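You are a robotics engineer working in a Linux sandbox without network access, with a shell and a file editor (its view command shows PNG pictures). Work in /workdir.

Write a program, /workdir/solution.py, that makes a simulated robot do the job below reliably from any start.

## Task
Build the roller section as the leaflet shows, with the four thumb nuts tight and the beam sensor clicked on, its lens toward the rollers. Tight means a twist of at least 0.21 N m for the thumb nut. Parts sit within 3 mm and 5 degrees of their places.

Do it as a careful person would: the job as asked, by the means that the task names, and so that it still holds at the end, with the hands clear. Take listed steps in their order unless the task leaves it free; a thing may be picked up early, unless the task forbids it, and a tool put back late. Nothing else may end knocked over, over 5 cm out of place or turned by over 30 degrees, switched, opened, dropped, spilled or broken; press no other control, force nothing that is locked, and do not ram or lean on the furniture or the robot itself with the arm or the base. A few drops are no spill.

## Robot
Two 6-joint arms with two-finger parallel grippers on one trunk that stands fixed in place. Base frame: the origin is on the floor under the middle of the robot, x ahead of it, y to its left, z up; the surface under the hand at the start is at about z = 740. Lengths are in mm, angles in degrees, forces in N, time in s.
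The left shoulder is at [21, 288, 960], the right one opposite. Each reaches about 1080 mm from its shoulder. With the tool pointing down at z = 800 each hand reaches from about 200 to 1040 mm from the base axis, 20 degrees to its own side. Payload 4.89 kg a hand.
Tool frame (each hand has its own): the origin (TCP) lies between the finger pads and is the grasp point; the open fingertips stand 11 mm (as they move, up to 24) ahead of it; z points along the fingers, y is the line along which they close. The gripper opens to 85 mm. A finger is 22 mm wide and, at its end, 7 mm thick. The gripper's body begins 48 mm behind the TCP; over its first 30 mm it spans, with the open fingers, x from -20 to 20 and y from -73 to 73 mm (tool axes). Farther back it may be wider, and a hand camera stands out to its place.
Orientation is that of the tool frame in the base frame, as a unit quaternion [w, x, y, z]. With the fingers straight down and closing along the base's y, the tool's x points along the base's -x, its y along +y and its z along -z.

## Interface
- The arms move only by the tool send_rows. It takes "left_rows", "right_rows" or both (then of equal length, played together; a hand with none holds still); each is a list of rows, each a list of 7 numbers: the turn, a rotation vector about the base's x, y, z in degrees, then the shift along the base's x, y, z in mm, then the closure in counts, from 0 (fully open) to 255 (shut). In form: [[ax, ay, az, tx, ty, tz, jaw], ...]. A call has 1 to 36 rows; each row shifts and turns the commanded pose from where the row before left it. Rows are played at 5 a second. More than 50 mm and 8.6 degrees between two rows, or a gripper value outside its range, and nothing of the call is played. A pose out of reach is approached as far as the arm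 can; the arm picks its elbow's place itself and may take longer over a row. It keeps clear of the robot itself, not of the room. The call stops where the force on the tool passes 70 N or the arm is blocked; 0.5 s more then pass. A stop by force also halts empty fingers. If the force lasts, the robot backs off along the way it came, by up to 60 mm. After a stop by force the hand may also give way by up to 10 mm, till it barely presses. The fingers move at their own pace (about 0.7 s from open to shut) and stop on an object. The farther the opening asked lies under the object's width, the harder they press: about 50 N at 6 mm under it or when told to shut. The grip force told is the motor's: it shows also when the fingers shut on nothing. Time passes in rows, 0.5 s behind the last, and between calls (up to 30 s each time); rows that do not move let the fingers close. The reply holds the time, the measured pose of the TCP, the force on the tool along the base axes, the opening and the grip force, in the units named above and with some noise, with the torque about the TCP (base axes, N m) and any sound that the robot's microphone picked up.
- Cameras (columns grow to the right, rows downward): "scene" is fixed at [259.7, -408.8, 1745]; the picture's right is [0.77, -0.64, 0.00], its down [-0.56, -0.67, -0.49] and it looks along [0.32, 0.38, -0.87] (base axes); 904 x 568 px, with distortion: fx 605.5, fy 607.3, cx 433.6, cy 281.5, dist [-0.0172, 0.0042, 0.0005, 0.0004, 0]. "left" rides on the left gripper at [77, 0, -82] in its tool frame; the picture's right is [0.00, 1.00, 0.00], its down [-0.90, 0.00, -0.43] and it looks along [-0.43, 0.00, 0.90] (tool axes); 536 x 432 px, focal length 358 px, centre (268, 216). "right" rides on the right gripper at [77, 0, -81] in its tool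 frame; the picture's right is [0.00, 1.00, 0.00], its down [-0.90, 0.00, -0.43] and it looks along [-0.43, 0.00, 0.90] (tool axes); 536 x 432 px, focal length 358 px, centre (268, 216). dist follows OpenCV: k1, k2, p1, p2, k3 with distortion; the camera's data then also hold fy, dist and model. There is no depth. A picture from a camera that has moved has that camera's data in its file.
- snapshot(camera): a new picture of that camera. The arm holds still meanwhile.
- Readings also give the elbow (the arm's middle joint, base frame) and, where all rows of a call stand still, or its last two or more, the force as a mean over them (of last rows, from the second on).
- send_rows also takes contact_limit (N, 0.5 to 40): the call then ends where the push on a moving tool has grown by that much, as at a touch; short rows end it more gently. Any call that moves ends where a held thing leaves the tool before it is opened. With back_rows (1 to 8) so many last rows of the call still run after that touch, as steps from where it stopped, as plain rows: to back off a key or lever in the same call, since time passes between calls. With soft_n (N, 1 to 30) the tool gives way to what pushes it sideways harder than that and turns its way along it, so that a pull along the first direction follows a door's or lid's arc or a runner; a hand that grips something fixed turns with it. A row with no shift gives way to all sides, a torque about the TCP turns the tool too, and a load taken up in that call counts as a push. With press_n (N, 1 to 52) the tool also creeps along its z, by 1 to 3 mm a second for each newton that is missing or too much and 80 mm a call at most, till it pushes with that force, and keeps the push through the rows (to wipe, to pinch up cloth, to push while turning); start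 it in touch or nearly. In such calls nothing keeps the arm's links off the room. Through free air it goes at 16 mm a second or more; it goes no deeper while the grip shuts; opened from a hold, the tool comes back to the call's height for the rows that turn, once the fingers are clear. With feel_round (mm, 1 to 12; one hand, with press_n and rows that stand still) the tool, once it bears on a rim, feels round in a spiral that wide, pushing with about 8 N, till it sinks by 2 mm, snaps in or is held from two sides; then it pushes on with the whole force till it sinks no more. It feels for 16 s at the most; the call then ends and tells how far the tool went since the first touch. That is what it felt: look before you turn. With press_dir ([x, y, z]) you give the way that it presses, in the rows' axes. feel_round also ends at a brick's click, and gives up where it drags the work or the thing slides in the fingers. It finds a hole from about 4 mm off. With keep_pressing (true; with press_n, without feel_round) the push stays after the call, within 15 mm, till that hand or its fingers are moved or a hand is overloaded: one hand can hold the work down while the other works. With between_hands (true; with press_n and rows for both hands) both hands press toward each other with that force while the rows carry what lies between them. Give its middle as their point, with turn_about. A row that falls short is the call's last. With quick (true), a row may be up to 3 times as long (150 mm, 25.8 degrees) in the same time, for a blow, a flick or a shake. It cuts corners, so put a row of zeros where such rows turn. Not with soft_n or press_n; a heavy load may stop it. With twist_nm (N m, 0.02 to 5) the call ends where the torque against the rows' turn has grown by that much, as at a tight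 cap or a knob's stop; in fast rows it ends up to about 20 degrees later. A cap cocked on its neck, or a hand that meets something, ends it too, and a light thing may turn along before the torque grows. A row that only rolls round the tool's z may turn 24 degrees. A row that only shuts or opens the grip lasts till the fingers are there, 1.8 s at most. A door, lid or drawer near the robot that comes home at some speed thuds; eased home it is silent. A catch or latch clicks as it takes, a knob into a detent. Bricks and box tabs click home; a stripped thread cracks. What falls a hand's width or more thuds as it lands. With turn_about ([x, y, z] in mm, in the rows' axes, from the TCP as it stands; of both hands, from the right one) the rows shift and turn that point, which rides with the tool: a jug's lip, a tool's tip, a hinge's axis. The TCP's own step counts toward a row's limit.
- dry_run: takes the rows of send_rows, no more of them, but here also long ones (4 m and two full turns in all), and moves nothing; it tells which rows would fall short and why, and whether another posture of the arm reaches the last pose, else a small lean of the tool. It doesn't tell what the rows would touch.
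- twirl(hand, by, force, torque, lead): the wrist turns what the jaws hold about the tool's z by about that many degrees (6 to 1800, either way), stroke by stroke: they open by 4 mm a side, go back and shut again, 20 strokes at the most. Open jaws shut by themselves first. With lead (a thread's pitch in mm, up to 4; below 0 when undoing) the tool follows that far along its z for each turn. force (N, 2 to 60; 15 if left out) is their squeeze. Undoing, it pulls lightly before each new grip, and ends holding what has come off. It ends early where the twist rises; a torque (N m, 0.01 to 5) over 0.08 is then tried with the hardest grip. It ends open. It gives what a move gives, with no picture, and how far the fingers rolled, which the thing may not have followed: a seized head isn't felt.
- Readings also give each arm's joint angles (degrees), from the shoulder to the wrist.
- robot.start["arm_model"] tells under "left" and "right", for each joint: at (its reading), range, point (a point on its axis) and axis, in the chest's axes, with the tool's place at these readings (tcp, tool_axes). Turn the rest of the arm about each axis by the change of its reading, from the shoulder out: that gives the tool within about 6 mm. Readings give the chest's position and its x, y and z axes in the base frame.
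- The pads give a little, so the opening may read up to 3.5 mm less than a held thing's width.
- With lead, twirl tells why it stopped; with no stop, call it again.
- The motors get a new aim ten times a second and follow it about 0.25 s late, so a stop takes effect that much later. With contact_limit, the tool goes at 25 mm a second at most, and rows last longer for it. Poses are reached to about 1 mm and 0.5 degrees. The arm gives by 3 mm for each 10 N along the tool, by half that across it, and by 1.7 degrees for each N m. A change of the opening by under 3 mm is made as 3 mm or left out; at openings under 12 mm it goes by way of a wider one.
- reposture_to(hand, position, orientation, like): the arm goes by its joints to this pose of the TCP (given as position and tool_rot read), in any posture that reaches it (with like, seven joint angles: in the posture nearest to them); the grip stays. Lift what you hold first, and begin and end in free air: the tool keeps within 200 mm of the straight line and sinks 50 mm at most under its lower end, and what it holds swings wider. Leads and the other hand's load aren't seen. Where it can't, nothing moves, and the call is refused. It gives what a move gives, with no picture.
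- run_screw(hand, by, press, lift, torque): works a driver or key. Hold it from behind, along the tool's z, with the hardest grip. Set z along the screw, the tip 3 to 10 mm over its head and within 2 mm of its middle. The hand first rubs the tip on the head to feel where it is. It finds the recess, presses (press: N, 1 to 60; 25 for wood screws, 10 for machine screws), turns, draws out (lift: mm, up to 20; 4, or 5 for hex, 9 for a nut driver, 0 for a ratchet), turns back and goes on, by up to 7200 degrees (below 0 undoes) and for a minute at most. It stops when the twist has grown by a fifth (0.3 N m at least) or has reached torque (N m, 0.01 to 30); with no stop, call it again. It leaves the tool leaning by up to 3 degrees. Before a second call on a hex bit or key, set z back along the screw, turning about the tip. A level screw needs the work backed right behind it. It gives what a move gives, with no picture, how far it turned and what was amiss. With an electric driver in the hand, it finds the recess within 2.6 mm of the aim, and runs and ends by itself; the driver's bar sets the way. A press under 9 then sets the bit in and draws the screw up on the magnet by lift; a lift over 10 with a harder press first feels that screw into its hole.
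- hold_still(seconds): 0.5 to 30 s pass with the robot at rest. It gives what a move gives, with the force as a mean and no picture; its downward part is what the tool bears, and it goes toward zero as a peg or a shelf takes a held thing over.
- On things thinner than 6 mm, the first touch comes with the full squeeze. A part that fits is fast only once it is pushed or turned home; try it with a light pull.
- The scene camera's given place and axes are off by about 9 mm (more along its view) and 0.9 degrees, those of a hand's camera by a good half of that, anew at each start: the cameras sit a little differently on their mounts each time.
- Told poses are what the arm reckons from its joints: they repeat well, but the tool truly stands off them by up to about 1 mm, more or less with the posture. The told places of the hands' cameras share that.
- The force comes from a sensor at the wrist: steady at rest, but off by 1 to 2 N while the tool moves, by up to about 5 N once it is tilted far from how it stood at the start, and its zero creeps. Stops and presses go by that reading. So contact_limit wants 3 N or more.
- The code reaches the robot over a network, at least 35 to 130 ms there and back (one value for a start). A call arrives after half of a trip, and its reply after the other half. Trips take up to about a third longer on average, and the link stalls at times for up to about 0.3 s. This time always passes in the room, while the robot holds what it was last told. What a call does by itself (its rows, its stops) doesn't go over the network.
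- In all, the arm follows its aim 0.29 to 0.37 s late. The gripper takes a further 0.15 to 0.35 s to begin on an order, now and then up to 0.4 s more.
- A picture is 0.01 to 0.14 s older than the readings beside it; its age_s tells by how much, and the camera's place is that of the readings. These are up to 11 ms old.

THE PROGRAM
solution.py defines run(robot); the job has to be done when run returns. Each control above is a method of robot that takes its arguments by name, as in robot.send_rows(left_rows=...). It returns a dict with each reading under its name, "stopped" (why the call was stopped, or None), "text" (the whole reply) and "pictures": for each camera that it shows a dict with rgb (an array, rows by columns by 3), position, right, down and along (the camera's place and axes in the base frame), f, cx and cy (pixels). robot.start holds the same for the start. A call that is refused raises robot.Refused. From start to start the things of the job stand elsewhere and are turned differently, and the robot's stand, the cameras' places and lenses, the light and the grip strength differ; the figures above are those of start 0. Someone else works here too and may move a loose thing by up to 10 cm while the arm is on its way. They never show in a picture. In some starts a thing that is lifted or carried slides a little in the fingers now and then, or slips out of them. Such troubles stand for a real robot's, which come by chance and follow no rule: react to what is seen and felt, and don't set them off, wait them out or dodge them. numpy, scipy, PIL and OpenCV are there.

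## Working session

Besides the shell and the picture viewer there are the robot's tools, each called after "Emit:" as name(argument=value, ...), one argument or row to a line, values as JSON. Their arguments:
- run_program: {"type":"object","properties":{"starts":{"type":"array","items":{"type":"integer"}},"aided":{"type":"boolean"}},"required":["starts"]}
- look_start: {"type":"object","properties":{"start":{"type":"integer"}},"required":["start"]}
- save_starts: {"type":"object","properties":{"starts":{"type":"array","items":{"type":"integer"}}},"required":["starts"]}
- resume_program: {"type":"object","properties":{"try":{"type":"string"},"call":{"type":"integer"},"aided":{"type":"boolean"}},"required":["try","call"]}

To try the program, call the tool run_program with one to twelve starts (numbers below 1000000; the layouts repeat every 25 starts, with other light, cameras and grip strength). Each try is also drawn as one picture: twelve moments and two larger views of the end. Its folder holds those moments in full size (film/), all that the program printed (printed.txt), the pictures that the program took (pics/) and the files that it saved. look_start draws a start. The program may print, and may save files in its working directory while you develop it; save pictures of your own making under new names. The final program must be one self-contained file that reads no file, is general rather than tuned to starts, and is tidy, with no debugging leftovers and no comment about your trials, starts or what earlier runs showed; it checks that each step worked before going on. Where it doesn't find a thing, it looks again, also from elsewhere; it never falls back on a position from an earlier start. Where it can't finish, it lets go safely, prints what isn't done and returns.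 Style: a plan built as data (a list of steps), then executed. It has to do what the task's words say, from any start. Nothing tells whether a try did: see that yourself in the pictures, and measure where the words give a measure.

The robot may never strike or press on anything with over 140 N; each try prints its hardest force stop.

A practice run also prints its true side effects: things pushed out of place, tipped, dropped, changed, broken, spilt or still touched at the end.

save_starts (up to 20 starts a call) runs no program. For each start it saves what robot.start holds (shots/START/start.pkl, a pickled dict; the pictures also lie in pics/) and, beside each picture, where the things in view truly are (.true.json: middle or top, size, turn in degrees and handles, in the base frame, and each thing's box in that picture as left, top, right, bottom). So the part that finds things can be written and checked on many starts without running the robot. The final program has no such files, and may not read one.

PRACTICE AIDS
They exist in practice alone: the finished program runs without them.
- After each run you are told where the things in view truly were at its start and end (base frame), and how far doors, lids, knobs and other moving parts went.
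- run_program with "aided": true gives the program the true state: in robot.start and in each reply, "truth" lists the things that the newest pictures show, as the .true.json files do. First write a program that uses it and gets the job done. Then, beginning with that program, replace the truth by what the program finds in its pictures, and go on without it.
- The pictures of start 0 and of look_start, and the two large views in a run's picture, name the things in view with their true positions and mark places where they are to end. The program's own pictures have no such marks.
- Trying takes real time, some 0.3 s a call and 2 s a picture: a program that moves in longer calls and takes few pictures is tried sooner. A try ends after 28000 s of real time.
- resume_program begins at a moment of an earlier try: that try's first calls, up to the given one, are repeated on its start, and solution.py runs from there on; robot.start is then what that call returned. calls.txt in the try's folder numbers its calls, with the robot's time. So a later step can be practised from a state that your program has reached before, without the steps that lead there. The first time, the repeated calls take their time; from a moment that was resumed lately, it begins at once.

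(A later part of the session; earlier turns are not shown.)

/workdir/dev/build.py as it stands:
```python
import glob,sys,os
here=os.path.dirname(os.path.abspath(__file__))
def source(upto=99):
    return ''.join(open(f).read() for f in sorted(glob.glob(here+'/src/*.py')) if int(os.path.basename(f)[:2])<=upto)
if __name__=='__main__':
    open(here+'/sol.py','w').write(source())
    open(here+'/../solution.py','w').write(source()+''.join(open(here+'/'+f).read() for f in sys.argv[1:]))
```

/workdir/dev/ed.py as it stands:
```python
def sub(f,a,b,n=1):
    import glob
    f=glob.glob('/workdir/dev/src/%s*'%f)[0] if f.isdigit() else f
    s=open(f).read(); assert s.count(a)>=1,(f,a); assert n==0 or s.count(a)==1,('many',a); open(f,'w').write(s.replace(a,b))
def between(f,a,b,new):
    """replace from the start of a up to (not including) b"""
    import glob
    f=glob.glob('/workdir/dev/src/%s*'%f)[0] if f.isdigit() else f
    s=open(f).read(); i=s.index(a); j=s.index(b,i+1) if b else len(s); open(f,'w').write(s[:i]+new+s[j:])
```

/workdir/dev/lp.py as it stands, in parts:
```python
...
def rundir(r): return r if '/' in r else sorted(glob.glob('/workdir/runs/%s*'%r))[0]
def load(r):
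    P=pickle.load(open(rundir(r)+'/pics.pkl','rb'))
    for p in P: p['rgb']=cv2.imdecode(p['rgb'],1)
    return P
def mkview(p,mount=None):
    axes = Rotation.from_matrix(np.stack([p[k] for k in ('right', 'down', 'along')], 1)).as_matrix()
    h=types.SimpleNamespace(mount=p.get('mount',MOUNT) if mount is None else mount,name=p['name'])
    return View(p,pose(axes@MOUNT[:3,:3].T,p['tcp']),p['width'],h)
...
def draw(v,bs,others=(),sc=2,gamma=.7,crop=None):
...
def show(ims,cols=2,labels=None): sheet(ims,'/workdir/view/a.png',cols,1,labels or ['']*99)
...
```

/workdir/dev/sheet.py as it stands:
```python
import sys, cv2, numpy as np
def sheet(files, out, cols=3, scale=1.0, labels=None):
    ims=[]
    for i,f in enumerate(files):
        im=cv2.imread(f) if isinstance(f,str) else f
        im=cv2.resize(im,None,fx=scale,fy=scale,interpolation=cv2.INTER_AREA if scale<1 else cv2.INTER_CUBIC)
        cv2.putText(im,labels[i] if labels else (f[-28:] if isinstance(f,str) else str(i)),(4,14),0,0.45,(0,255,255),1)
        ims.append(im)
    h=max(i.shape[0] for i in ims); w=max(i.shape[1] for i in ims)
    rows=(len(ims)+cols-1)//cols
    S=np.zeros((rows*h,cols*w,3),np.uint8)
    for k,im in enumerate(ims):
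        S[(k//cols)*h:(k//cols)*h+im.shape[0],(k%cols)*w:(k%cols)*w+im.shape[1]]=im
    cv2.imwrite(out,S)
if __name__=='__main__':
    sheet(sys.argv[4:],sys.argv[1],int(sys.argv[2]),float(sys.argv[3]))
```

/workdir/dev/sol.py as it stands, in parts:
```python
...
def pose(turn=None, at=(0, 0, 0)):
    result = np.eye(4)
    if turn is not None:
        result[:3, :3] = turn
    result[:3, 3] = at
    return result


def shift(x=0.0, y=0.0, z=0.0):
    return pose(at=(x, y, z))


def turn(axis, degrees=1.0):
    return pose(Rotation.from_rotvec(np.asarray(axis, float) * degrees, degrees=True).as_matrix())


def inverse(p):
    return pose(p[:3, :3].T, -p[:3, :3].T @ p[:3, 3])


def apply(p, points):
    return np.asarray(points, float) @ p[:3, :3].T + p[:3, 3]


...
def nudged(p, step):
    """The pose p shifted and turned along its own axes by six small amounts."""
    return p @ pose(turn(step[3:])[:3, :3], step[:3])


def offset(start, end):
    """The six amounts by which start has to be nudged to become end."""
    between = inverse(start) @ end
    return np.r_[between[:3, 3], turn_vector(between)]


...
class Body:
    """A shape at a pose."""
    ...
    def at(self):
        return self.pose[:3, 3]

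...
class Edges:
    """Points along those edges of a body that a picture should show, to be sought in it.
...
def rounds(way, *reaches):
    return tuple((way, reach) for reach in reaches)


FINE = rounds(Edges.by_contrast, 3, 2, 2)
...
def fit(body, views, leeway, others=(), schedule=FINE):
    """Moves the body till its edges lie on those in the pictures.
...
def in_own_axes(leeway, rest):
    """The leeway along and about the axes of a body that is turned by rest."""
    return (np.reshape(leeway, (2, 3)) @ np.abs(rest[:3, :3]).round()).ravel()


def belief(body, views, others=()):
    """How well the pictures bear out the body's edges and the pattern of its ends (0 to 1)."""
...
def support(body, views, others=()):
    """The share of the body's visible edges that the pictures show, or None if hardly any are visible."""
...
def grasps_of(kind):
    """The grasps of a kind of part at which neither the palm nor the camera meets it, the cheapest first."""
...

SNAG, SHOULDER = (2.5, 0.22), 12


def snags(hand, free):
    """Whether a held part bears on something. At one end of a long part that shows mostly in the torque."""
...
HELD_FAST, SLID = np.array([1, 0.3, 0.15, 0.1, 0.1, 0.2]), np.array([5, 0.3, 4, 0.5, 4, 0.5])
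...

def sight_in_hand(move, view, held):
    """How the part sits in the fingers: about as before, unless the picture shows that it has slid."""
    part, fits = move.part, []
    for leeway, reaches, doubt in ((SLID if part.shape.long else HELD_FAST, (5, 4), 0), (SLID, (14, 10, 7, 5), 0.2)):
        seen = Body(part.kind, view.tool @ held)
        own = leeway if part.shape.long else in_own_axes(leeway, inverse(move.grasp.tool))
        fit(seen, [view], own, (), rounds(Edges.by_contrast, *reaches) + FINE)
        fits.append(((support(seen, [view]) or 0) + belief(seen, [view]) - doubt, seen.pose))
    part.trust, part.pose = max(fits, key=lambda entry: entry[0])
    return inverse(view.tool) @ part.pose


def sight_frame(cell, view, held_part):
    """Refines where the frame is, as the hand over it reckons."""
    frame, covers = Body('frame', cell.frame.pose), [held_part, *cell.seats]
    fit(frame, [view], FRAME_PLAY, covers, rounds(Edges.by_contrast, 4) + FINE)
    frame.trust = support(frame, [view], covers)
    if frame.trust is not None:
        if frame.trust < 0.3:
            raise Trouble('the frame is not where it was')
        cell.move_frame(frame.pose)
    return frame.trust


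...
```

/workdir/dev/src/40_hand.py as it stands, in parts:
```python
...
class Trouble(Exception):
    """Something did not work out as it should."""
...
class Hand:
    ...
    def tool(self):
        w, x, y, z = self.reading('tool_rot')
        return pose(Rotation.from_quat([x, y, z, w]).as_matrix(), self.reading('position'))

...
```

View /workdir/view/a.png

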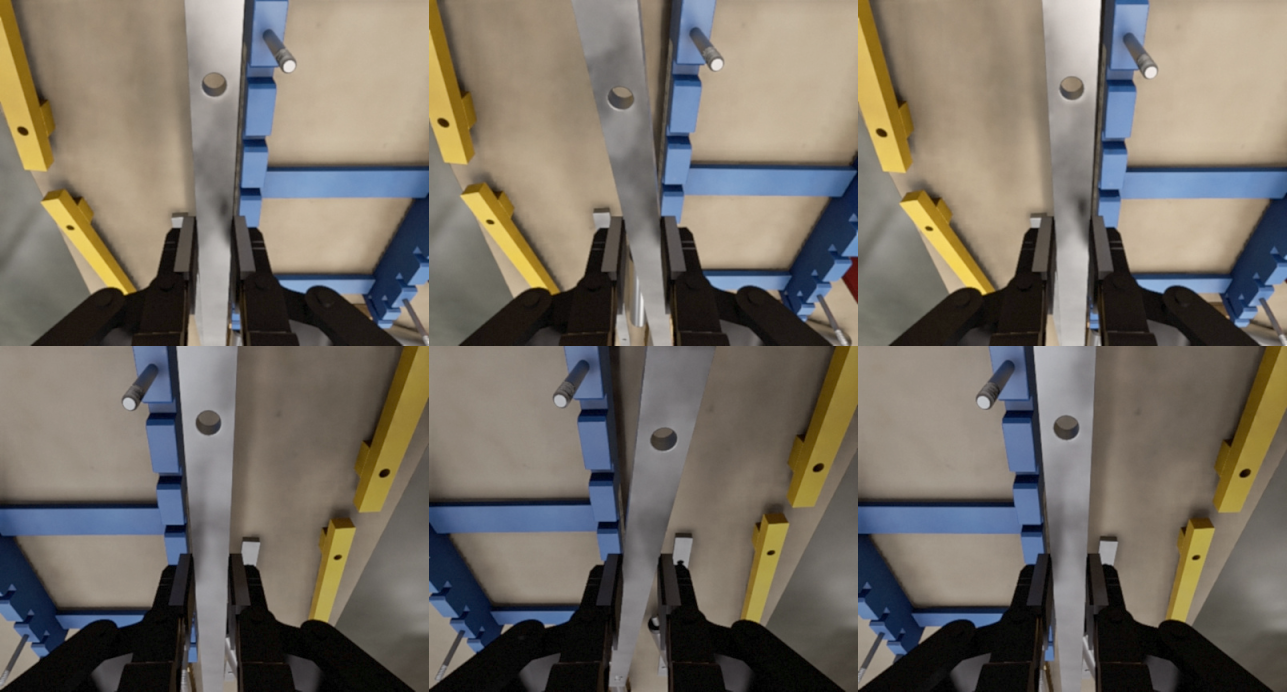

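```bash
cd /workdir/dev; cat > e7.py <<'E'
from lp import *
import re
def cases():
    for r in ('026_start0','026_start1','026_start10','026_start4','025_start17'):
        P=load(r); L=open(rundir(r)+'/log.txt').read().split('\n'); g=None
        for i,l in enumerate(L):
            if l.startswith('MOVE'):
                kind=' '.join(l.split()[3:5]); gs=[x for x in l.split() if '/' in x][0]; prev=np.zeros(6)
                g=[x for x in grasps_of(kind) if '%d/%d'%(-(x.tool@shift(z=20))[0,3],round(math.degrees(math.atan2(x.tool[0,2],-x.tool[2,2]))))==gs][0]
            if l.startswith(' inhand') and 'None' not in l:
                o=np.array(re.search(r'\[([^\]]*)\]',l).group(1).split(),float); n=int(L[i-1].split()[2]); p=P[n]
                T=[t for t in p['truth'] if t['name']==kind]
                if T and kind in('keeper bar','guide rail'):
                    t=min(T,key=lambda t:np.linalg.norm(t['centre']-p['tcp']))
                    if t['centre'][2]>815: yield r,n,kind,g,p,nudged(inverse(g.tool),prev),t,o,float(l.split()[-1])
                prev=o
C=[c for c in cases()]
pickle.dump([(r,n,k,g.tool,p,h,t,o,s) for r,n,k,g,p,h,t,o,s in C if abs(o[4])>1.2 or s<1.3 or t['tilt']>=2 or n%6==0],open('inhand.pkl','wb'))
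print(len(C))
E
python3 e7.py; cat > e8.py <<'E'
from lp import *
C=pickle.load(open('inhand.pkl','rb')); print(len(C))
def variant(kind,v,held,lee,reps,reaches):
    b=Body(kind,v.tool@held)
    for k in range(reps): fit(b,[v],np.array(lee),(),rounds(Edges.by_contrast,*reaches)+FINE); reaches=(5,4)
    return b,(support(b,[v]) or 0)+belief(b,[v])
for r,n,k,gt,p,h,t,o,s in C:
    v=mkview(p); line='%s %d %s true %2d z%d'%(r[3:],n,k[:4],t['tilt'],t['centre'][2])
    for lee,reps,reaches in ((SLID,1,(5,4)),(SLID,1,(14,10,7,5)),(SLID,4,(14,10,7,5)),((6,.3,6,.5,10,.5),3,(14,10,7,5))):
        b,sc=variant(k,v,inverse(gt),lee,reps,reaches)
        line+=' | %4.1f %4.1f %.2f'%(math.degrees(math.asin(b.pose[2,0])),b.at[2]-t['centre'][2]+(0 if k[0]=='k' else 0),sc)
    print(line)
E
python3 e8.py; for k in lane brake thumb end beam; do cat ../runs/02[45]*/log.txt | awk -v k=$k '/^MOVE/{on=($4==k)} on&&/^ inhand/{print $NF}' | sort -n | awk -v k=$k '{a[NR]=$1} END{print k,a[1],a[2],a[3],a[int(NR/2)],NR}'; done
```

```text
138
101
_start0 48 keep true  0 z846 |  0.4  1.2 1.51 |  0.4  1.2 1.51 | -0.1  0.1 1.50 | -0.0  0.2 1.50
_start0 54 keep true  0 z847 |  0.2  0.4 1.50 |  0.2  0.6 1.52 | -0.4 -0.7 1.47 | -0.3 -0.7 1.47
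_start0 56 keep true  0 z848 |  0.4  0.6 1.50 |  0.4  0.7 1.52 | -0.2 -0.5 1.49 | -0.2 -0.5 1.49
_start0 57 keep true  0 z848 |  0.3  0.3 1.53 |  0.3  0.3 1.54 | -0.3 -1.1 1.53 | -0.3 -1.0 1.52
_start0 58 keep true  1 z848 |  0.4  1.8 1.42 |  0.4  1.9 1.44 | -0.4  0.3 1.42 | -0.4  0.3 1.42
_start0 59 keep true  0 z848 |  0.6  1.2 1.47 |  0.6  1.2 1.46 | -0.3 -0.6 1.45 | -0.2 -0.5 1.45
_start0 60 keep true  0 z848 |  0.5  0.6 1.51 |  0.5  0.6 1.52 | -0.2 -0.7 1.48 | -0.2 -0.7 1.48
_start1 18 keep true  1 z847 | -0.3  0.7 1.73 | -0.3  0.7 1.73 | -0.3  0.7 1.73 | -0.3  0.7 1.73
_start1 22 keep true  3 z844 | -2.3  1.3 1.72 | -2.3  1.3 1.72 | -2.5  1.0 1.72 | -2.5  0.9 1.72
_start1 23 keep true  1 z847 |  0.0  1.3 1.69 |  0.2  1.6 1.68 | -0.4  0.6 1.67 | -0.4  0.6 1.67
_start1 24 keep true  1 z847 |  0.0  1.1 1.68 |  0.3  1.8 1.68 | -0.4  0.5 1.66 | -0.4  0.5 1.66
_start1 25 keep true  1 z846 |  0.3  2.4 1.48 |  0.6  3.1 1.64 | -0.2  1.5 1.64 | -0.2  1.4 1.64
_start1 26 keep true  0 z848 |  0.6  1.3 1.50 |  0.8  2.0 1.67 |  0.2  0.6 1.64 |  0.2  0.6 1.63
_start1 27 keep true  1 z847 |  0.8  2.8 1.67 |  0.9  3.1 1.67 | -0.0  1.4 1.63 |  0.1  1.5 1.65
_start1 28 keep true  1 z847 |  0.0  1.9 1.64 |  0.4  2.8 1.66 | -0.4  1.1 1.67 | -0.4  1.1 1.67
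_start1 29 keep true  9 z839 |  2.2  8.1 0.31 | -5.1  7.8 0.52 | -6.5  6.3 0.51 | -7.3  5.4 0.46
_start1 91 keep true 10 z880 | -3.7 -27.8 1.39 | -4.3 -27.4 1.43 | -3.6 -25.4 1.50 | -2.1 -22.6 1.56
_start1 92 keep true  6 z869 |  0.2 -21.6 0.76 | -3.9 -18.5 1.53 | -3.2 -16.2 1.59 |  1.1 -9.1 1.73
_start1 93 keep true  7 z863 |  3.1 -18.1 0.70 | -0.5 -13.8 1.58 |  3.0 -6.8 1.77 |  5.7 -1.7 1.78
_start1 94 keep true  7 z861 |  3.1 -18.2 0.71 | -0.5 -14.0 1.58 |  2.9 -7.0 1.76 |  5.8 -1.6 1.78
_start1 95 keep true  6 z859 |  2.4 -18.3 0.68 | -1.3 -14.0 1.62 |  2.2 -6.8 1.76 |  5.0 -1.8 1.78
_start1 96 keep true  3 z855 |  6.2 -18.5 0.31 | -2.8 -10.7 1.62 |  0.9 -3.6 1.76 |  1.9 -1.7 1.75
_start1 97 keep true  2 z852 |  5.5 -18.3 0.31 | -3.4 -10.4 1.66 |  0.2 -3.3 1.76 |  1.2 -1.4 1.76
_start1 98 keep true  1 z851 |  5.1 -18.3 0.31 | -3.9 -10.3 1.69 | -0.3 -3.3 1.78 |  0.7 -1.5 1.78
_start1 99 keep true  1 z850 |  4.4 -18.2 0.32 | -4.4 -10.2 1.67 | -0.9 -3.3 1.78 |  0.1 -1.5 1.78
_start1 100 keep true  3 z851 |  3.8 -19.5 0.37 | -4.1 -12.8 1.62 | -0.4 -5.4 1.76 |  1.5 -2.0 1.77
_start1 101 keep true  2 z851 |  2.1 -20.2 0.34 | -5.3 -14.1 1.58 | -1.7 -7.1 1.74 |  1.0 -2.2 1.78
_start1 102 keep true  1 z850 |  1.0 -20.2 0.35 | -6.6 -13.9 1.55 | -3.5 -7.8 1.69 | -0.7 -2.8 1.76
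_start1 103 keep true  1 z850 |  1.7 -20.3 0.35 | -6.2 -13.7 1.60 | -2.6 -6.4 1.76 | -0.1 -1.8 1.77
_start1 104 keep true  3 z845 |  1.3 -16.8 0.32 | -7.3 -8.7 1.70 | -4.2 -2.8 1.75 | -3.8 -2.0 1.75
_start1 105 keep true  1 z847 |  4.0 -16.4 0.32 | -4.8 -8.2 1.74 | -1.8 -2.3 1.78 | -1.2 -1.1 1.78
_start1 106 keep true  0 z847 |  4.1 -15.8 0.31 | -4.4 -7.6 1.73 | -1.3 -1.6 1.77 | -0.8 -0.6 1.53
_start1 107 keep true  0 z848 |  4.8 -16.3 0.32 | -3.8 -8.2 1.51 | -0.7 -2.0 1.53 | -0.3 -1.2 1.77
_start1 108 keep true  0 z848 |  4.7 -16.0 0.31 | -4.0 -7.8 1.68 | -0.9 -1.8 1.74 | -0.4 -0.9 1.74
_start1 109 keep true  0 z847 |  4.9 -15.5 0.32 | -3.9 -7.4 1.52 | -0.9 -1.5 1.53 | -0.6 -0.8 1.78
_start1 110 keep true  0 z848 |  5.3 -15.8 0.31 | -3.7 -7.5 1.75 | -0.8 -1.8 1.78 | -0.3 -1.0 1.55
_start1 111 keep true  3 z851 | -0.7 -17.0 0.72 | -3.4 -13.0 1.56 | -0.9 -7.8 1.68 |  0.6 -5.1 1.75
_start1 112 keep true  1 z848 |  3.4 -18.0 0.34 | -4.6 -11.0 1.59 | -1.1 -4.3 1.75 |  0.1 -2.0 1.76
_start1 132 keep true  1 z847 | -0.4 -0.1 1.44 | -0.4 -0.0 1.67 | -0.4  0.1 1.66 | -0.4  0.1 1.66
_start1 138 keep true  0 z848 |  0.2 -0.1 1.40 |  0.2 -0.1 1.55 |  0.2 -0.2 1.41 |  0.2 -0.2 1.41
_start1 139 keep true  1 z846 | -0.8 -0.0 1.42 | -0.8 -0.0 1.66 | -1.0 -0.5 1.66 | -1.1 -0.6 1.65
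_start1 140 keep true  0 z848 |  0.2  0.7 1.37 |  0.3  0.8 1.61 |  0.0  0.2 1.61 |  0.0  0.2 1.61
_start1 141 keep true  0 z848 | -0.1 -0.1 1.48 | -0.0 -0.1 1.61 | -0.3 -0.6 1.60 | -0.3 -0.6 1.60
_start1 142 keep true  0 z848 |  0.3  0.1 1.37 |  0.3  0.1 1.60 | -0.0 -0.5 1.60 | -0.0 -0.6 1.60
_start1 143 keep true  2 z847 | -0.6  1.2 1.26 | -0.6  1.2 1.48 | -1.0  0.5 1.48 | -1.0  0.5 1.48
_start1 144 keep true  1 z847 |  0.4  1.3 1.28 |  0.4  1.4 1.50 |  0.1  0.7 1.46 |  0.1  0.7 1.46
_start1 145 keep true  3 z845 | -0.9  3.6 1.10 | -1.0  3.6 1.10 | -2.7  0.3 1.18 | -2.7  0.2 1.19
_start10 29 keep true  5 z841 | -2.8  5.7 0.98 | -2.7  5.8 0.98 | -3.0  5.3 0.98 | -3.2  5.1 0.97
_start10 30 keep true 16 z828 | -0.9 19.9 0.36 | -9.2 17.2 0.75 | -10.9 14.2 0.79 | -10.9 14.1 0.79
_start10 31 keep true 14 z824 | 12.3 29.5 0.28 |  9.3 31.5 0.30 |  8.3 32.8 0.34 |  8.1 32.8 0.33
_start10 32 keep true 17 z822 | 12.5 32.5 0.49 | 12.2 32.7 0.51 | 11.6 32.1 0.50 | 11.3 31.4 0.50
_start10 33 keep true 19 z819 | 14.8 35.2 0.50 | 14.7 35.2 0.51 | 14.9 35.4 0.52 | 15.7 36.6 0.54
_start10 34 keep true 19 z819 | 13.7 35.8 0.29 | 14.2 36.7 0.52 | 14.6 37.0 0.51 | 17.7 43.9 0.59
_start10 35 keep true 19 z819 | 14.5 35.9 0.36 | 14.0 36.2 0.35 | 16.1 36.8 0.34 | 17.9 38.9 0.35
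_start10 36 keep true 20 z817 | 14.5 36.5 0.35 | 14.1 36.7 0.35 | 14.1 35.7 0.36 | 14.6 35.8 0.36
_start10 37 keep true 21 z816 | 12.6 37.3 0.34 | 10.3 38.7 0.28 |  8.2 38.3 0.33 | 11.2 46.3 0.40
_start10 38 keep true 21 z816 | 12.9 38.3 0.33 | 13.6 38.3 0.35 | 14.3 38.0 0.34 | 14.7 38.9 0.34
_start10 39 keep true 21 z818 | 13.7 38.2 0.36 | 13.6 38.4 0.35 | 13.8 38.2 0.34 | 14.3 40.1 0.36
_start10 40 keep true 23 z816 | 14.2 40.7 0.17 | 10.9 41.4 0.21 | 11.0 42.0 0.23 | 11.6 43.4 0.24
_start10 78 keep true  1 z849 |  0.6 -0.0 1.73 |  0.3  0.2 1.63 |  0.3 -0.8 1.73 |  0.1 -1.3 1.73
_start10 79 keep true  0 z848 |  0.2  0.0 1.79 |  0.2  0.0 1.79 | -0.2 -0.9 1.77 | -0.4 -1.4 1.77
_start10 80 keep true  0 z848 |  0.4  0.9 1.80 |  0.4  0.9 1.80 | -0.1  0.0 1.79 | -0.3 -0.5 1.79
_start10 81 keep true  0 z848 |  0.4  0.5 1.79 |  0.1  0.5 1.75 | -0.3 -1.1 1.78 | -0.6 -1.8 1.78
_start10 82 keep true  0 z848 |  0.4  0.9 1.75 |  0.3  0.8 1.75 | -0.7 -1.5 1.77 | -1.1 -2.3 1.77
_start10 83 keep true  1 z849 |  1.3  1.3 1.74 |  1.2  1.2 1.74 |  0.2 -0.9 1.75 | -0.3 -1.9 1.75
_start10 84 keep true  0 z848 |  0.7  2.1 1.71 |  0.8  1.9 1.71 | -0.7 -1.2 1.73 | -1.1 -2.1 1.72
_start10 85 keep true  1 z849 |  1.4  1.3 1.73 |  1.4  1.1 1.73 |  0.2 -1.3 1.74 | -0.3 -2.4 1.74
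_start10 86 keep true  1 z849 |  1.7  2.2 1.73 |  1.7  2.0 1.73 |  0.2 -0.9 1.74 | -0.1 -1.7 1.74
_start10 87 keep true  1 z850 |  1.9  1.6 1.75 |  1.8  1.5 1.76 |  0.9 -0.2 1.75 |  0.4 -1.3 1.76
_start10 88 keep true  0 z848 |  1.3  2.9 1.74 |  1.2  2.7 1.73 |  0.0  0.2 1.74 | -0.4 -0.7 1.75
_start10 89 keep true  0 z848 |  1.8  3.7 1.69 |  1.4  2.8 1.70 | -0.3 -0.7 1.73 | -0.6 -1.5 1.74
_start10 90 keep true  2 z852 |  3.0  0.5 1.72 |  3.0  0.5 1.72 |  2.5 -0.6 1.71 |  2.2 -1.2 1.72
_start10 91 keep true  2 z852 |  2.4 -0.1 1.81 |  2.4 -0.1 1.81 |  2.2 -0.6 1.80 |  2.2 -0.8 1.80
_start10 92 keep true  6 z839 |  0.2 10.6 0.93 |  0.1 10.2 1.33 | -0.2  9.7 1.36 | -8.4 -8.4 1.57
_start4 18 keep true  1 z848 | -0.2  0.7 1.74 | -0.1  0.7 1.75 | -0.1  0.8 1.75 | -0.1  0.8 1.75
_start4 24 keep true  0 z848 |  0.1  0.4 1.73 |  0.1  0.4 1.75 |  0.1  0.5 1.74 |  0.1  0.5 1.74
_start4 27 keep true  2 z846 | -1.3  1.1 1.75 | -1.3  1.1 1.75 | -1.4  0.9 1.76 | -1.4  0.9 1.76
_start4 30 keep true  0 z847 |  0.1  0.8 1.76 |  0.1  0.8 1.77 |  0.1  0.7 1.75 |  0.1  0.7 1.75
_start4 31 keep true  2 z846 | -1.0  1.5 1.74 | -1.0  1.6 1.74 | -1.3  1.0 1.74 | -1.3  1.0 1.74
_start4 32 keep true  1 z847 | -0.3  0.5 1.73 | -0.3  0.5 1.73 | -0.5  0.0 1.75 | -0.5  0.0 1.75
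_start4 33 keep true  0 z848 |  0.5  1.6 1.72 |  0.5  1.6 1.72 |  0.2  0.9 1.71 |  0.2  0.9 1.71
_start4 36 guid true  0 z858 |  0.2  0.5 1.80 |  0.2  0.5 1.80 |  0.2  0.5 1.80 |  0.2  0.4 1.80
_start4 38 guid true  2 z861 |  1.6 -1.1 1.80 |  1.6 -1.1 1.80 |  1.8 -0.6 1.80 |  1.9 -0.5 1.80
_start4 39 guid true  1 z860 |  0.1 -1.8 1.81 |  0.1 -1.8 1.81 |  0.5 -1.0 1.81 |  0.6 -0.9 1.81
_start4 40 guid true  1 z860 |  0.3 -1.9 1.81 |  0.3 -1.9 1.81 |  0.8 -1.0 1.82 |  0.8 -0.9 1.82
_start4 41 guid true  1 z860 | -0.4 -2.1 1.81 | -0.4 -2.2 1.81 |  0.1 -1.2 1.81 |  0.2 -1.1 1.81
_start4 42 guid true  1 z860 |  0.1 -2.4 1.81 |  0.1 -2.4 1.81 |  0.7 -1.1 1.81 |  0.8 -0.9 1.81
_start4 43 guid true  1 z860 | -0.0 -2.7 1.81 | -0.0 -2.7 1.81 |  0.8 -1.3 1.81 |  0.9 -1.0 1.81
_start4 44 guid true  1 z859 | -0.8 -2.1 1.82 | -0.8 -2.2 1.82 | -0.1 -0.9 1.82 |  0.0 -0.6 1.82
_start4 45 guid true  0 z859 | -1.2 -2.1 1.82 | -1.2 -2.1 1.82 | -0.5 -0.8 1.82 | -0.4 -0.5 1.82
_start4 46 guid true  1 z859 | -0.7 -2.4 1.82 | -0.7 -2.4 1.82 |  0.1 -1.0 1.81 |  0.3 -0.6 1.81
_start4 47 guid true  0 z859 | -1.1 -2.6 1.81 | -1.1 -2.6 1.81 | -0.4 -1.2 1.81 | -0.2 -0.9 1.81
_start4 48 guid true  0 z859 | -1.3 -2.9 1.82 | -1.3 -2.9 1.82 | -0.7 -1.7 1.82 | -0.5 -1.4 1.82
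_start4 49 guid true  0 z859 | -0.9 -2.6 1.81 | -0.9 -2.6 1.81 | -0.3 -1.3 1.81 | -0.0 -0.9 1.81
_start4 50 guid true  1 z859 | -0.9 -2.5 1.82 | -0.9 -2.5 1.82 | -0.2 -1.3 1.82 | -0.1 -1.0 1.82
_start4 51 guid true  0 z858 | -1.4 -1.9 1.82 | -1.4 -1.9 1.82 | -0.7 -0.7 1.82 | -0.6 -0.4 1.82
_start4 52 guid true  0 z859 | -1.2 -2.4 1.81 | -1.2 -2.4 1.81 | -0.5 -1.2 1.81 | -0.4 -1.0 1.81
_start4 53 guid true  2 z860 | -0.9 -4.3 1.82 | -0.9 -4.3 1.82 |  0.3 -2.1 1.82 |  0.6 -1.6 1.82
_start4 54 guid true  1 z859 | -2.0 -1.6 1.81 | -2.0 -1.6 1.81 | -1.5 -0.7 1.81 | -1.4 -0.6 1.81
_start17 54 keep true  1 z850 |  0.8  0.1 1.81 |  0.8  0.1 1.81 |  0.8  0.1 1.82 |  0.8  0.1 1.82
_start17 58 keep true  8 z840 | -1.1  8.5 0.15 |  1.8  7.5 0.38 |  2.5  7.6 0.42 |  2.7  7.8 0.43
lane 0.18 0.77 0.92 1.42 73
brake 1.31 1.46 1.46 1.50 8
thumb 0.82 0.94 1.10 1.27 26
end 1.51 1.54 1.54 1.55 8
beam 1.30 1.46 1.50 1.66 17
```

```bash
cd /workdir; grep -v "^  #[0-9]* [lr] " runs/02[1-5]*/log.txt | awk '/MOVE/{m=$0} / inhand/{ split($0,a,/[][]/); n=split(a[2],b," "); big=(b[1]^2>9||b[3]^2>6||b[5]^2>4); if(($NF<1.0||big)&&m!~/keeper/){split(m,c," "); print substr($0,6,12),prev,c[4],c[length(c)-7],c[length(c)-6],"["a[2]"]",$NF}} /snap/{prev=$(NF-1)}' | sed 's/  */ /g' | head -40
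```

```text
021_start0/l 7 guide left 53/0 [-0.43 0.06 -0.66 -0.01 0.06 -0.01] 0.81
021_start0/l 10 guide right 53/0 [ 0.33 -0.03 0.4 0.01 -0.25 -0.04] 0.81
021_start0/l 13 thumb left 0/0 [-0.46 0.06 1.57 -0.01 -0.91 -0. ] 0.73
021_start0/l 15 thumb right 0/0 [-0.4 -0. -0.21 -0.01 0.09 0. ] 0.55
021_start0/l 17 thumb left 0/0 [-0.39 0.04 0.22 -0.01 0.75 -0. ] 0.69
021_start0/l 19 thumb right 0/0 [ 0.18 0.01 0.17 0. 1.49 -0. ] 0.71
021_start0/l 20 thumb right 0/0 [ 0.1 0.01 0.21 -0. 2.04 -0. ] 0.72
021_start0/l 21 thumb right 0/0 [ 0.05 0.01 0.32 -0. 2.14 -0. ] 0.72
021_start0/l 22 thumb right 0/0 [-0.03 0.01 0.44 -0. 2.25 -0. ] 0.73
021_start0/l 24 end right 36/0 [-0.47 0.03 -0.97 -0.05 0.2 -0.05] 0.77
021_start0/l 76 beam left 1/102 [-0.36 -0.17 0.7 0.03 -0.54 0.01] 0.82
021_start0/l 80 beam left 1/45 [ 0.13 -0.06 -1.32 0.06 1.17 -0.03] 0.76
021_start0/l 84 beam left 0/0 [-0.27 -0. -0.07 -0.02 -0.08 -0.01] 0.17
024_start1/l 20 lane left 20/0 [ 0.02 0.13 0.08 0. 3.06 -0.01] 1.47
024_start1/l 23 lane left 20/0 [-0.73 0.15 0.43 -0. 4.26 0.06] 1.42
024_start1/l 62 thumb left 0/0 [-0.58 0.07 3.22 -0.01 -2.41 -0. ] 0.94
024_start1/l 70 end right 12/0 [ 0.04 0.07 -3.86 0.01 1.16 0.13] 1.67
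024_start4/l 26 lane right 20/0 [-0.26 0. 0.24 0. 4.18 0.12] 1.24
024_start4/l 32 lane right 20/0 [-0.29 -0.03 0.5 -0. 3.53 0.1 ] 1.53
024_start4/l 38 brake right 20/0 [-0.98 -0.01 4.26 -0. -0.58 0.19] 1.50
024_start4/l 80 end right 12/0 [ 0.22 0.03 -2.52 -0.02 1.17 0.09] 1.61
025_start10/ 17 lane left 20/0 [ 1.95 0.14 -3.67 0. -2.1 0.08] 1.40
025_start10/ 23 lane left 20/0 [ 0.26 0.12 1.85 0. 3.29 -0.06] 1.11
025_start10/ 82 guide right 53/0 [-0.37 -0.07 -3.13 0.04 2.95 -0.49] 1.81
025_start10/ 91 guide left 53/0 [ 0.48 0.01 -2. -0.01 2.49 -0.25] 1.74
025_start10/ 105 guide left 67/0 [-0.19 0.03 2.81 -0.01 -2.23 -0.09] 1.84
025_start10/ 106 guide left 67/0 [-0.17 0.05 3.44 -0.02 -2.43 -0.07] 1.84
025_start10/ 142 thumb right 0/0 [-0.25 0.11 0.05 -0. 0. -0. ] 0.82
025_start16/ 41 end right 37/24 [ 1.68 0.21 -3.2 -0.4 -0.62 0.26] 1.54
025_start17/ 31 lane left 20/0 [-1.1 -0.01 0.26 -0. 3.63 -0.05] 1.40
025_start7/l 59 lane left 50/0 [ 0.68 -0.02 -0.21 -0. -0.44 -0.03] 0.94
025_start7/l 61 lane right 20/0 [ 0.48 0.13 1.89 -0. -0.54 0.08] 0.77
025_start7/l 62 lane right 20/0 [ 1.92 0.23 3.69 0. -4.28 0.33] 0.92
025_start7/l 63 lane right 20/0 [ 4.04 0.32 5.26 0. -6.65 0.41] 1.19
025_start7/l 69 end left 45/32 [ 2.86 -0.09 -3.86 -0.02 -0.91 -0.18] 1.51
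025_start7/l 82 guide right 53/0 [ 0.2 -0.06 -0.56 0.04 1.85 -0.16] 0.15
025_start8/l 17 lane left 20/0 [-0.46 0.07 3.03 -0. 1.1 0.02] 0.18
```

```bash
cd /workdir/dev; cat > e9.py <<'E'
from lp import *
import re
def cases(r):
    P=load(r); L=open(rundir(r)+'/log.txt').read().split('\n')
    for i,l in enumerate(L):
        if l.startswith('MOVE'):
            kind=' '.join(l.split()[3:5]); gs=[x for x in l.split() if '/' in x][0]
            g=[x for x in grasps_of(kind) if '%d/%d'%(-(x.tool@shift(z=20))[0,3],round(math.degrees(math.atan2(x.tool[0,2],-x.tool[2,2]))))==gs][0]
        if l.startswith(' inhand') and 'None' not in l:
            o=np.array(re.search(r'\[([^\]]*)\]',l).group(1).split(),float); n=int(L[i-1].split()[2]); p=P[n]
            T=[t for t in p['truth'] if t['name']==kind]
            t=min(T,key=lambda t:np.linalg.norm(t['centre']-p['tcp'])) if T else None
            yield r,n,kind,g.tool,p,t,o,float(l.split()[-1])
if __name__=='__main__':
    C=[c for r in sorted(glob.glob('/workdir/runs/02[45]*/pics.pkl')) for c in cases(r[14:-9]) if c[2] not in('keeper bar',)]
    for c in C: c[4].pop('bodies',None); c[4].pop('truth')
    pickle.dump(C,open('inhand2.pkl','wb')); print(len(C))
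E
python3 e9.py; python3 - <<'E'
from lp import *
C=pickle.load(open('inhand2.pkl','rb')); ims=[];lab=[]
W={'024_start1':(20,23),'024_start4':(26,38),'025_start7':(61,63,82),'025_start8':(17,),'025_start10':(17,23)}
for r,n,k,gt,p,t,o,s in C:
    if n in W.get(r,()):
        v=mkview(p); b=Body(k,v.tool@nudged(inverse(gt),o)); b0=Body(k,v.tool@inverse(gt))
        print(r,n,k,o,s,'truth',t['centre'],t['foot_top_z'],t['tilt'],'est',b.at,'nominal',b0.at)
        ims.append(draw(v,[b],sc=1)[:330,140:400]); lab.append('%s %d'%(r[4:],n))
show(ims,5,lab)
E
```

```text
152
024_start1 20 lane roller [ 0.02  0.13  0.08  0.    3.06 -0.01] 1.47 truth [707.0, 71.0, 806.0] [788.0, 824.0] 9 est [707.18  71.14 806.78] nominal [707.17  71.02 806.68]
024_start1 23 lane roller [-0.73  0.15  0.43 -0.    4.26  0.06] 1.42 truth [708.0, 28.0, 806.0] [786.0, 826.0] 10 est [708.03  27.8  806.65] nominal [708.77  27.76 806.21]
024_start4 26 lane roller [-0.26  0.    0.24  0.    4.18  0.12] 1.24 truth [751.0, -71.0, 806.0] [784.0, 827.0] 10 est [750.38 -71.07 806.33] nominal [750.64 -71.06 806.1 ]
024_start4 38 brake roller [-0.98 -0.01  4.26 -0.   -0.58  0.19] 1.5 truth [741.0, -153.0, 810.0] [797.0, 824.0] 1 est [ 741.3  -152.74  810.88] nominal [ 742.27 -152.83  806.62]
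025_start10 17 lane roller [ 1.95  0.14 -3.67  0.   -2.1   0.08] 1.4 truth [728.0, 122.0, 801.0] [786.0, 817.0] 2 est [727.77 122.27 802.58] nominal [725.8  122.12 806.24]
025_start10 23 lane roller [ 0.26  0.12  1.85  0.    3.29 -0.06] 1.11 truth [725.0, 39.0, 806.0] [788.0, 823.0] 4 est [725.11  38.84 807.23] nominal [724.85  38.72 805.38]
025_start7 61 lane roller [ 0.48  0.13  1.89 -0.   -0.54  0.08] 0.77 truth [880.0, -125.0, 807.0] [791.0, 823.0] 14 est [ 875.93 -126.11  808.03] nominal [ 875.45 -125.98  806.14]
025_start7 63 lane roller [ 4.04  0.32  5.26  0.   -6.65  0.41] 1.19 truth [879.0, -126.0, 808.0] [787.0, 829.0] 15 est [ 878.73 -126.06  807.88] nominal [ 874.31 -125.9   802.93]
025_start7 82 guide rail [ 0.2  -0.06 -0.56  0.04  1.85 -0.16] 0.15 truth [761.0, 13.0, 855.0] [832.0, 879.0] 4 est [756.22  13.14 859.6 ] nominal [756.16  12.93 860.15]
```

View /workdir/view/a.png

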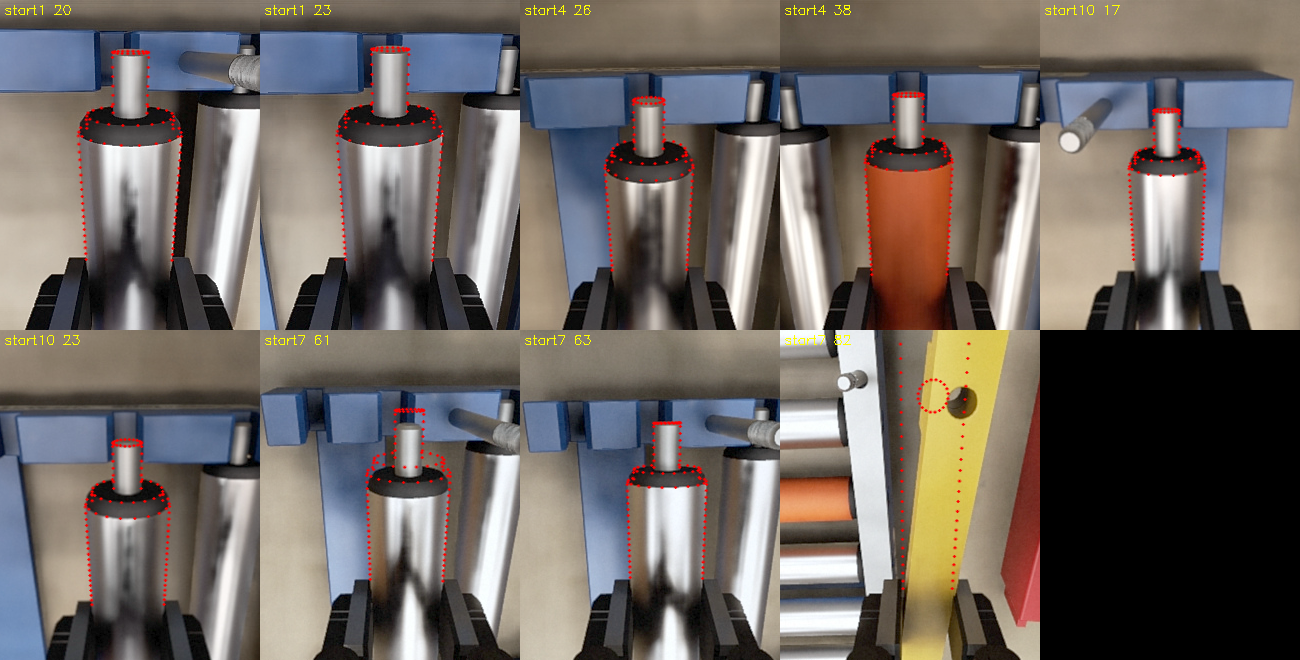

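```bash
cd /workdir/dev; python3 - <<'E'
from ed import *
between('70','def sight_in_hand','def sight_frame','''def sight_in_hand(move, view, held):
    """How the part sits in the fingers: about as before, unless the picture shows that it has slid or pivoted."""
    part, fits = move.part, []
    leeway = SLID if part.shape.long else in_own_axes(SLID, inverse(move.grasp.tool))
    guesses = [(shift(), leeway if part.shape.long else in_own_axes(HELD_FAST, inverse(move.grasp.tool)), 5, 0)]
    guesses += [(slip, leeway, 14, 0.2) for slip in SLIPS]
    for slip, leeway, reach, doubt in guesses:
        seen = Body(part.kind, view.tool @ slip @ held)
        fit(seen, [view], leeway, (), rounds(Edges.by_contrast, reach, (reach + 4) // 2, 4) + FINE)
        for _ in range(2 * part.shape.long):
            fit(seen, [view], leeway, (), rounds(Edges.by_contrast, 5) + FINE)
        fits.append(((support(seen, [view]) or 0) + belief(seen, [view]) - doubt, seen.pose))
        if fits[-1][0] > 1.3:
            break
    part.trust, part.pose = max(fits, key=lambda entry: entry[0])
    if part.trust < 0.6:
        raise Trouble(f'the {part.kind} sits askew in the fingers')
    return inverse(view.tool) @ part.pose


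''')
sub('70','''SNAG, SHOULDER = (2.5, 0.22), 12
''','''SNAG, SHOULDER = (2.5, 0.22), 12
SLIPS = [shift(z=20) @ slip @ shift(z=-20)
         for slip in (shift(), shift(x=7), shift(x=-7), shift(z=6), turn(Y, 7), turn(Y, -7))]
''')
E
cat > e10.py <<'E'
from lp import *
C=pickle.load(open('inhand2.pkl','rb'))+[(r,n,k,gt,p,t,o,s) for r,n,k,gt,p,h,t,o,s in pickle.load(open('inhand.pkl','rb'))[::2] if r!='026_start1' or n<92]
import time; t0=time.time(); E={}
for r,n,k,gt,p,t,o,s in C:
    v=mkview(p); m=types.SimpleNamespace(part=Body(k,shift()),grasp=types.SimpleNamespace(tool=gt))
    try: h=sight_in_hand(m,v,inverse(gt))
    except Trouble: pass
    b=m.part; old=Body(k,v.tool@nudged(inverse(gt),o))
    if not t or np.linalg.norm(t['centre']-old.at)>45: continue
    c=lambda b:apply(b.pose,(b.shape.low+b.shape.high)/2)-t['centre']
    zz=lambda b:np.ptp(apply(b.pose,b.shape.corners)[:,2])-np.ptp(t['foot_top_z'])
    E.setdefault(k,[]).append((*c(old),*c(b)))
    if np.abs(c(b)).max()>2 or b.trust<1: print(r[4:],n,k[:5],'old',c(old).round(1),s,'new',c(b).round(1),'%.2f'%b.trust,'dz %.0f'%zz(b))
for k,e in E.items(): print(k,len(e),np.median(np.abs(e),0),np.percentile(np.abs(e),90,axis=0))
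print(time.time()-t0)
E
python3 e10.py
```

```text
start2 44 lane  old [0.2 0.3 2.1] 1.39 new [0.3 0.3 2.1] 1.39 dz 2
start16 41 end s old [ 3.1 -2.1 -0.5] 1.54 new [ 3.2 -2.  -0.3] 1.54 dz 1
start7 63 lane  old [-0.3 -0.1 -0.1] 1.19 new [-2.5 -0.3 -0.1] 0.80 dz -9
start7 69 end s old [ 0.8 -2.8 -0.7] 1.51 new [ 0.7 -3.  -0.8] 1.51 dz -0
start7 82 guide old [-4.8  0.1  4.6] 0.15 new [-4.9 -1.   5.9] 0.21 dz -17
start1 91 keepe old [  0.3   0.6 -27.9] 1.39 new [  0.4   0.5 -26. ] 1.47 dz -36
start10 30 keepe old [ 0.2  5.4 16.2] 0.56 new [ 0.6  5.8 13.3] 0.71 dz -25
start10 32 keepe old [ 1.4  2.8 25.7] 0.28 new [ 1.6  0.8 32.3] 0.49 dz -24
start10 34 keepe old [ 2.6  3.5 29.2] 0.37 new [ 2.7 -3.2 35.4] 0.51 dz -26
start10 36 keepe old [ 3.9  2.7 29.9] 0.38 new [ 4.  -4.8 35.8] 0.36 dz -25
start10 38 keepe old [ 4.8  0.9 29.4] 0.42 new [ 5.1 -5.6 37.9] 0.34 dz -32
start10 40 keepe old [ 4.1 -1.8 28.9] 0.42 new [ 4.8 -6.  40.5] 0.20 dz -35
start17 58 keepe old [-7.9  2.3  8. ] 0.19 new [-8.1 -1.6 15.5] 0.28 dz 19
lane roller 65 [0.27 0.22 0.8  0.27 0.23 0.85] [0.69 0.65 1.48 0.65 0.6  1.37]
brake roller 8 [0.37 0.34 0.65 0.39 0.35 0.7 ] [0.64 0.65 0.86 0.69 0.66 1.09]
guide rail 37 [0.2  0.29 0.44 0.21 0.3  0.75] [0.68 0.59 1.56 0.74 0.57 1.51]
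thumb nut 13 [0.38 0.34 0.21 0.43 0.33 0.39] [0.71 0.62 0.57 0.98 0.63 0.93]
end stop 8 [1.25 0.35 0.56 1.2  0.35 0.47] [2.26 2.28 1.19 2.33 2.31 1.12]
keeper bar 27 [0.31 0.33 1.22 0.36 0.33 0.91] [ 3.97  2.73 29.04  4.33  5.12 35.58]
12.931593418121338
```

```bash
cd /workdir/dev; cat > e11.py <<'E'
from lp import *
C=pickle.load(open('inhand2.pkl','rb'))
for r,n,k,gt,p,t,o,s in C:
    if k!='thumb nut': continue
    v=mkview(p); m=types.SimpleNamespace(part=Body(k,shift()),grasp=types.SimpleNamespace(tool=gt))
    h=sight_in_hand(m,v,inverse(gt)); old=Body(k,v.tool@nudged(inverse(gt),o))
    print(r[4:],n,o[[0,2,4]],s,offset(inverse(gt),h)[[0,2,4]],'%.2f'%m.part.trust,(m.part.at-t['centre']).round(1) if t and np.linalg.norm(t['centre']-old.at)<20 else '')
E
python3 e11.py
```

```text
start1 54 [ 0.2 -0.1  0. ] 1.22 [0.07 0.01 0.  ] 1.19 [0.4 0.3 0.1]
start1 58 [ 0.18 -0.26  0.  ] 1.28 [-0.02  0.01  0.  ] 1.29 
start1 62 [-0.58  3.22 -2.41] 0.94 [-0.33  2.51  1.36] 1.02 [ 0.7  0.1 -0.8]
start1 66 [-0.07 -0.17  0.  ] 1.21 [-0.18  0.   -0.  ] 1.23 
start3 75 [0.2  0.12 0.  ] 1.17 [0.24 0.01 0.  ] 1.16 [ 0.3 -0.  -0.2]
start3 79 [-0.24 -0.59 -0.  ] 1.27 [-0.59 -0.01 -0.  ] 1.36 
start3 83 [-0.42  0.45  0.  ] 1.27 [-0.05  0.01  0.  ] 1.24 [ 0.4 -0.4 -0.1]
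start3 87 [-0.27  0.53  0.  ] 1.32 [0.1  0.01 0.  ] 1.28 
start4 53 [0.08 0.06 0.  ] 1.25 [0.17 0.01 0.  ] 1.25 [ 0.5 -0.4  0. ]
start4 68 [-0.61  0.66  0.  ] 1.32 [-0.15  0.    0.  ] 1.27 
start4 72 [-0.29  0.09  0.  ] 1.27 [-0.21  0.    0.  ] 1.28 [0.6 0.3 0.3]
start4 76 [-0.63 -0.85  0.  ] 1.31 [-1.1  -0.02 -0.  ] 1.37 
start10 109 [-0.04 -0.01 -0.  ] 1.3 [-0.05  0.   -0.  ] 1.31 [0.1 0.4 0.2]
start10 142 [-0.25  0.05  0.  ] 0.82 [-0.17 -0.   -0.  ] 0.82 
start16 57 [0.33 0.36 0.  ] 1.21 [0.62 0.02 0.  ] 1.19 [0.3 0.1 0.2]
start16 61 [-0.71  0.05  0.  ] 1.1 [-0.49 -0.02  0.  ] 1.10 
start16 65 [-0.3   0.31  0.  ] 1.37 [-0.06  0.01  0.  ] 1.37 [ 0.2 -0.7  0.3]
start16 69 [0.39 0.21 0.  ] 1.35 [0.49 0.01 0.  ] 1.32 
start19 53 [-0.53  0.32  0.  ] 1.44 [-0.33 -0.    0.  ] 1.40 [ 0.7 -0.4  0.4]
start19 57 [0.29 0.75 0.  ] 1.1 [1.21 0.04 0.  ] 1.07 
start19 61 [ 0.05  0.52 -0.  ] 1.21 [0.42 0.01 0.  ] 1.16 [ 1.6 -0.  -0.5]
start19 65 [ 0.12 -0.63  0.  ] 1.31 [-0.26 -0.   -0.  ] 1.36 
start7 85 [-0.42 -0.05  0.  ] 1.44 [-0.43 -0.01  0.  ] 1.46 [ 0.4 -0.7  0.6]
start7 89 [-0.07  0.64  0.  ] 1.17 [0.65 0.02 0.  ] 1.16 
start7 93 [0.12 0.47 0.  ] 1.4 [0.41 0.01 0.  ] 1.38 [1.  0.2 0.1]
start7 97 [-0.05 -0.22  0.  ] 1.42 [-0.17 -0.    0.  ] 1.43 
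```

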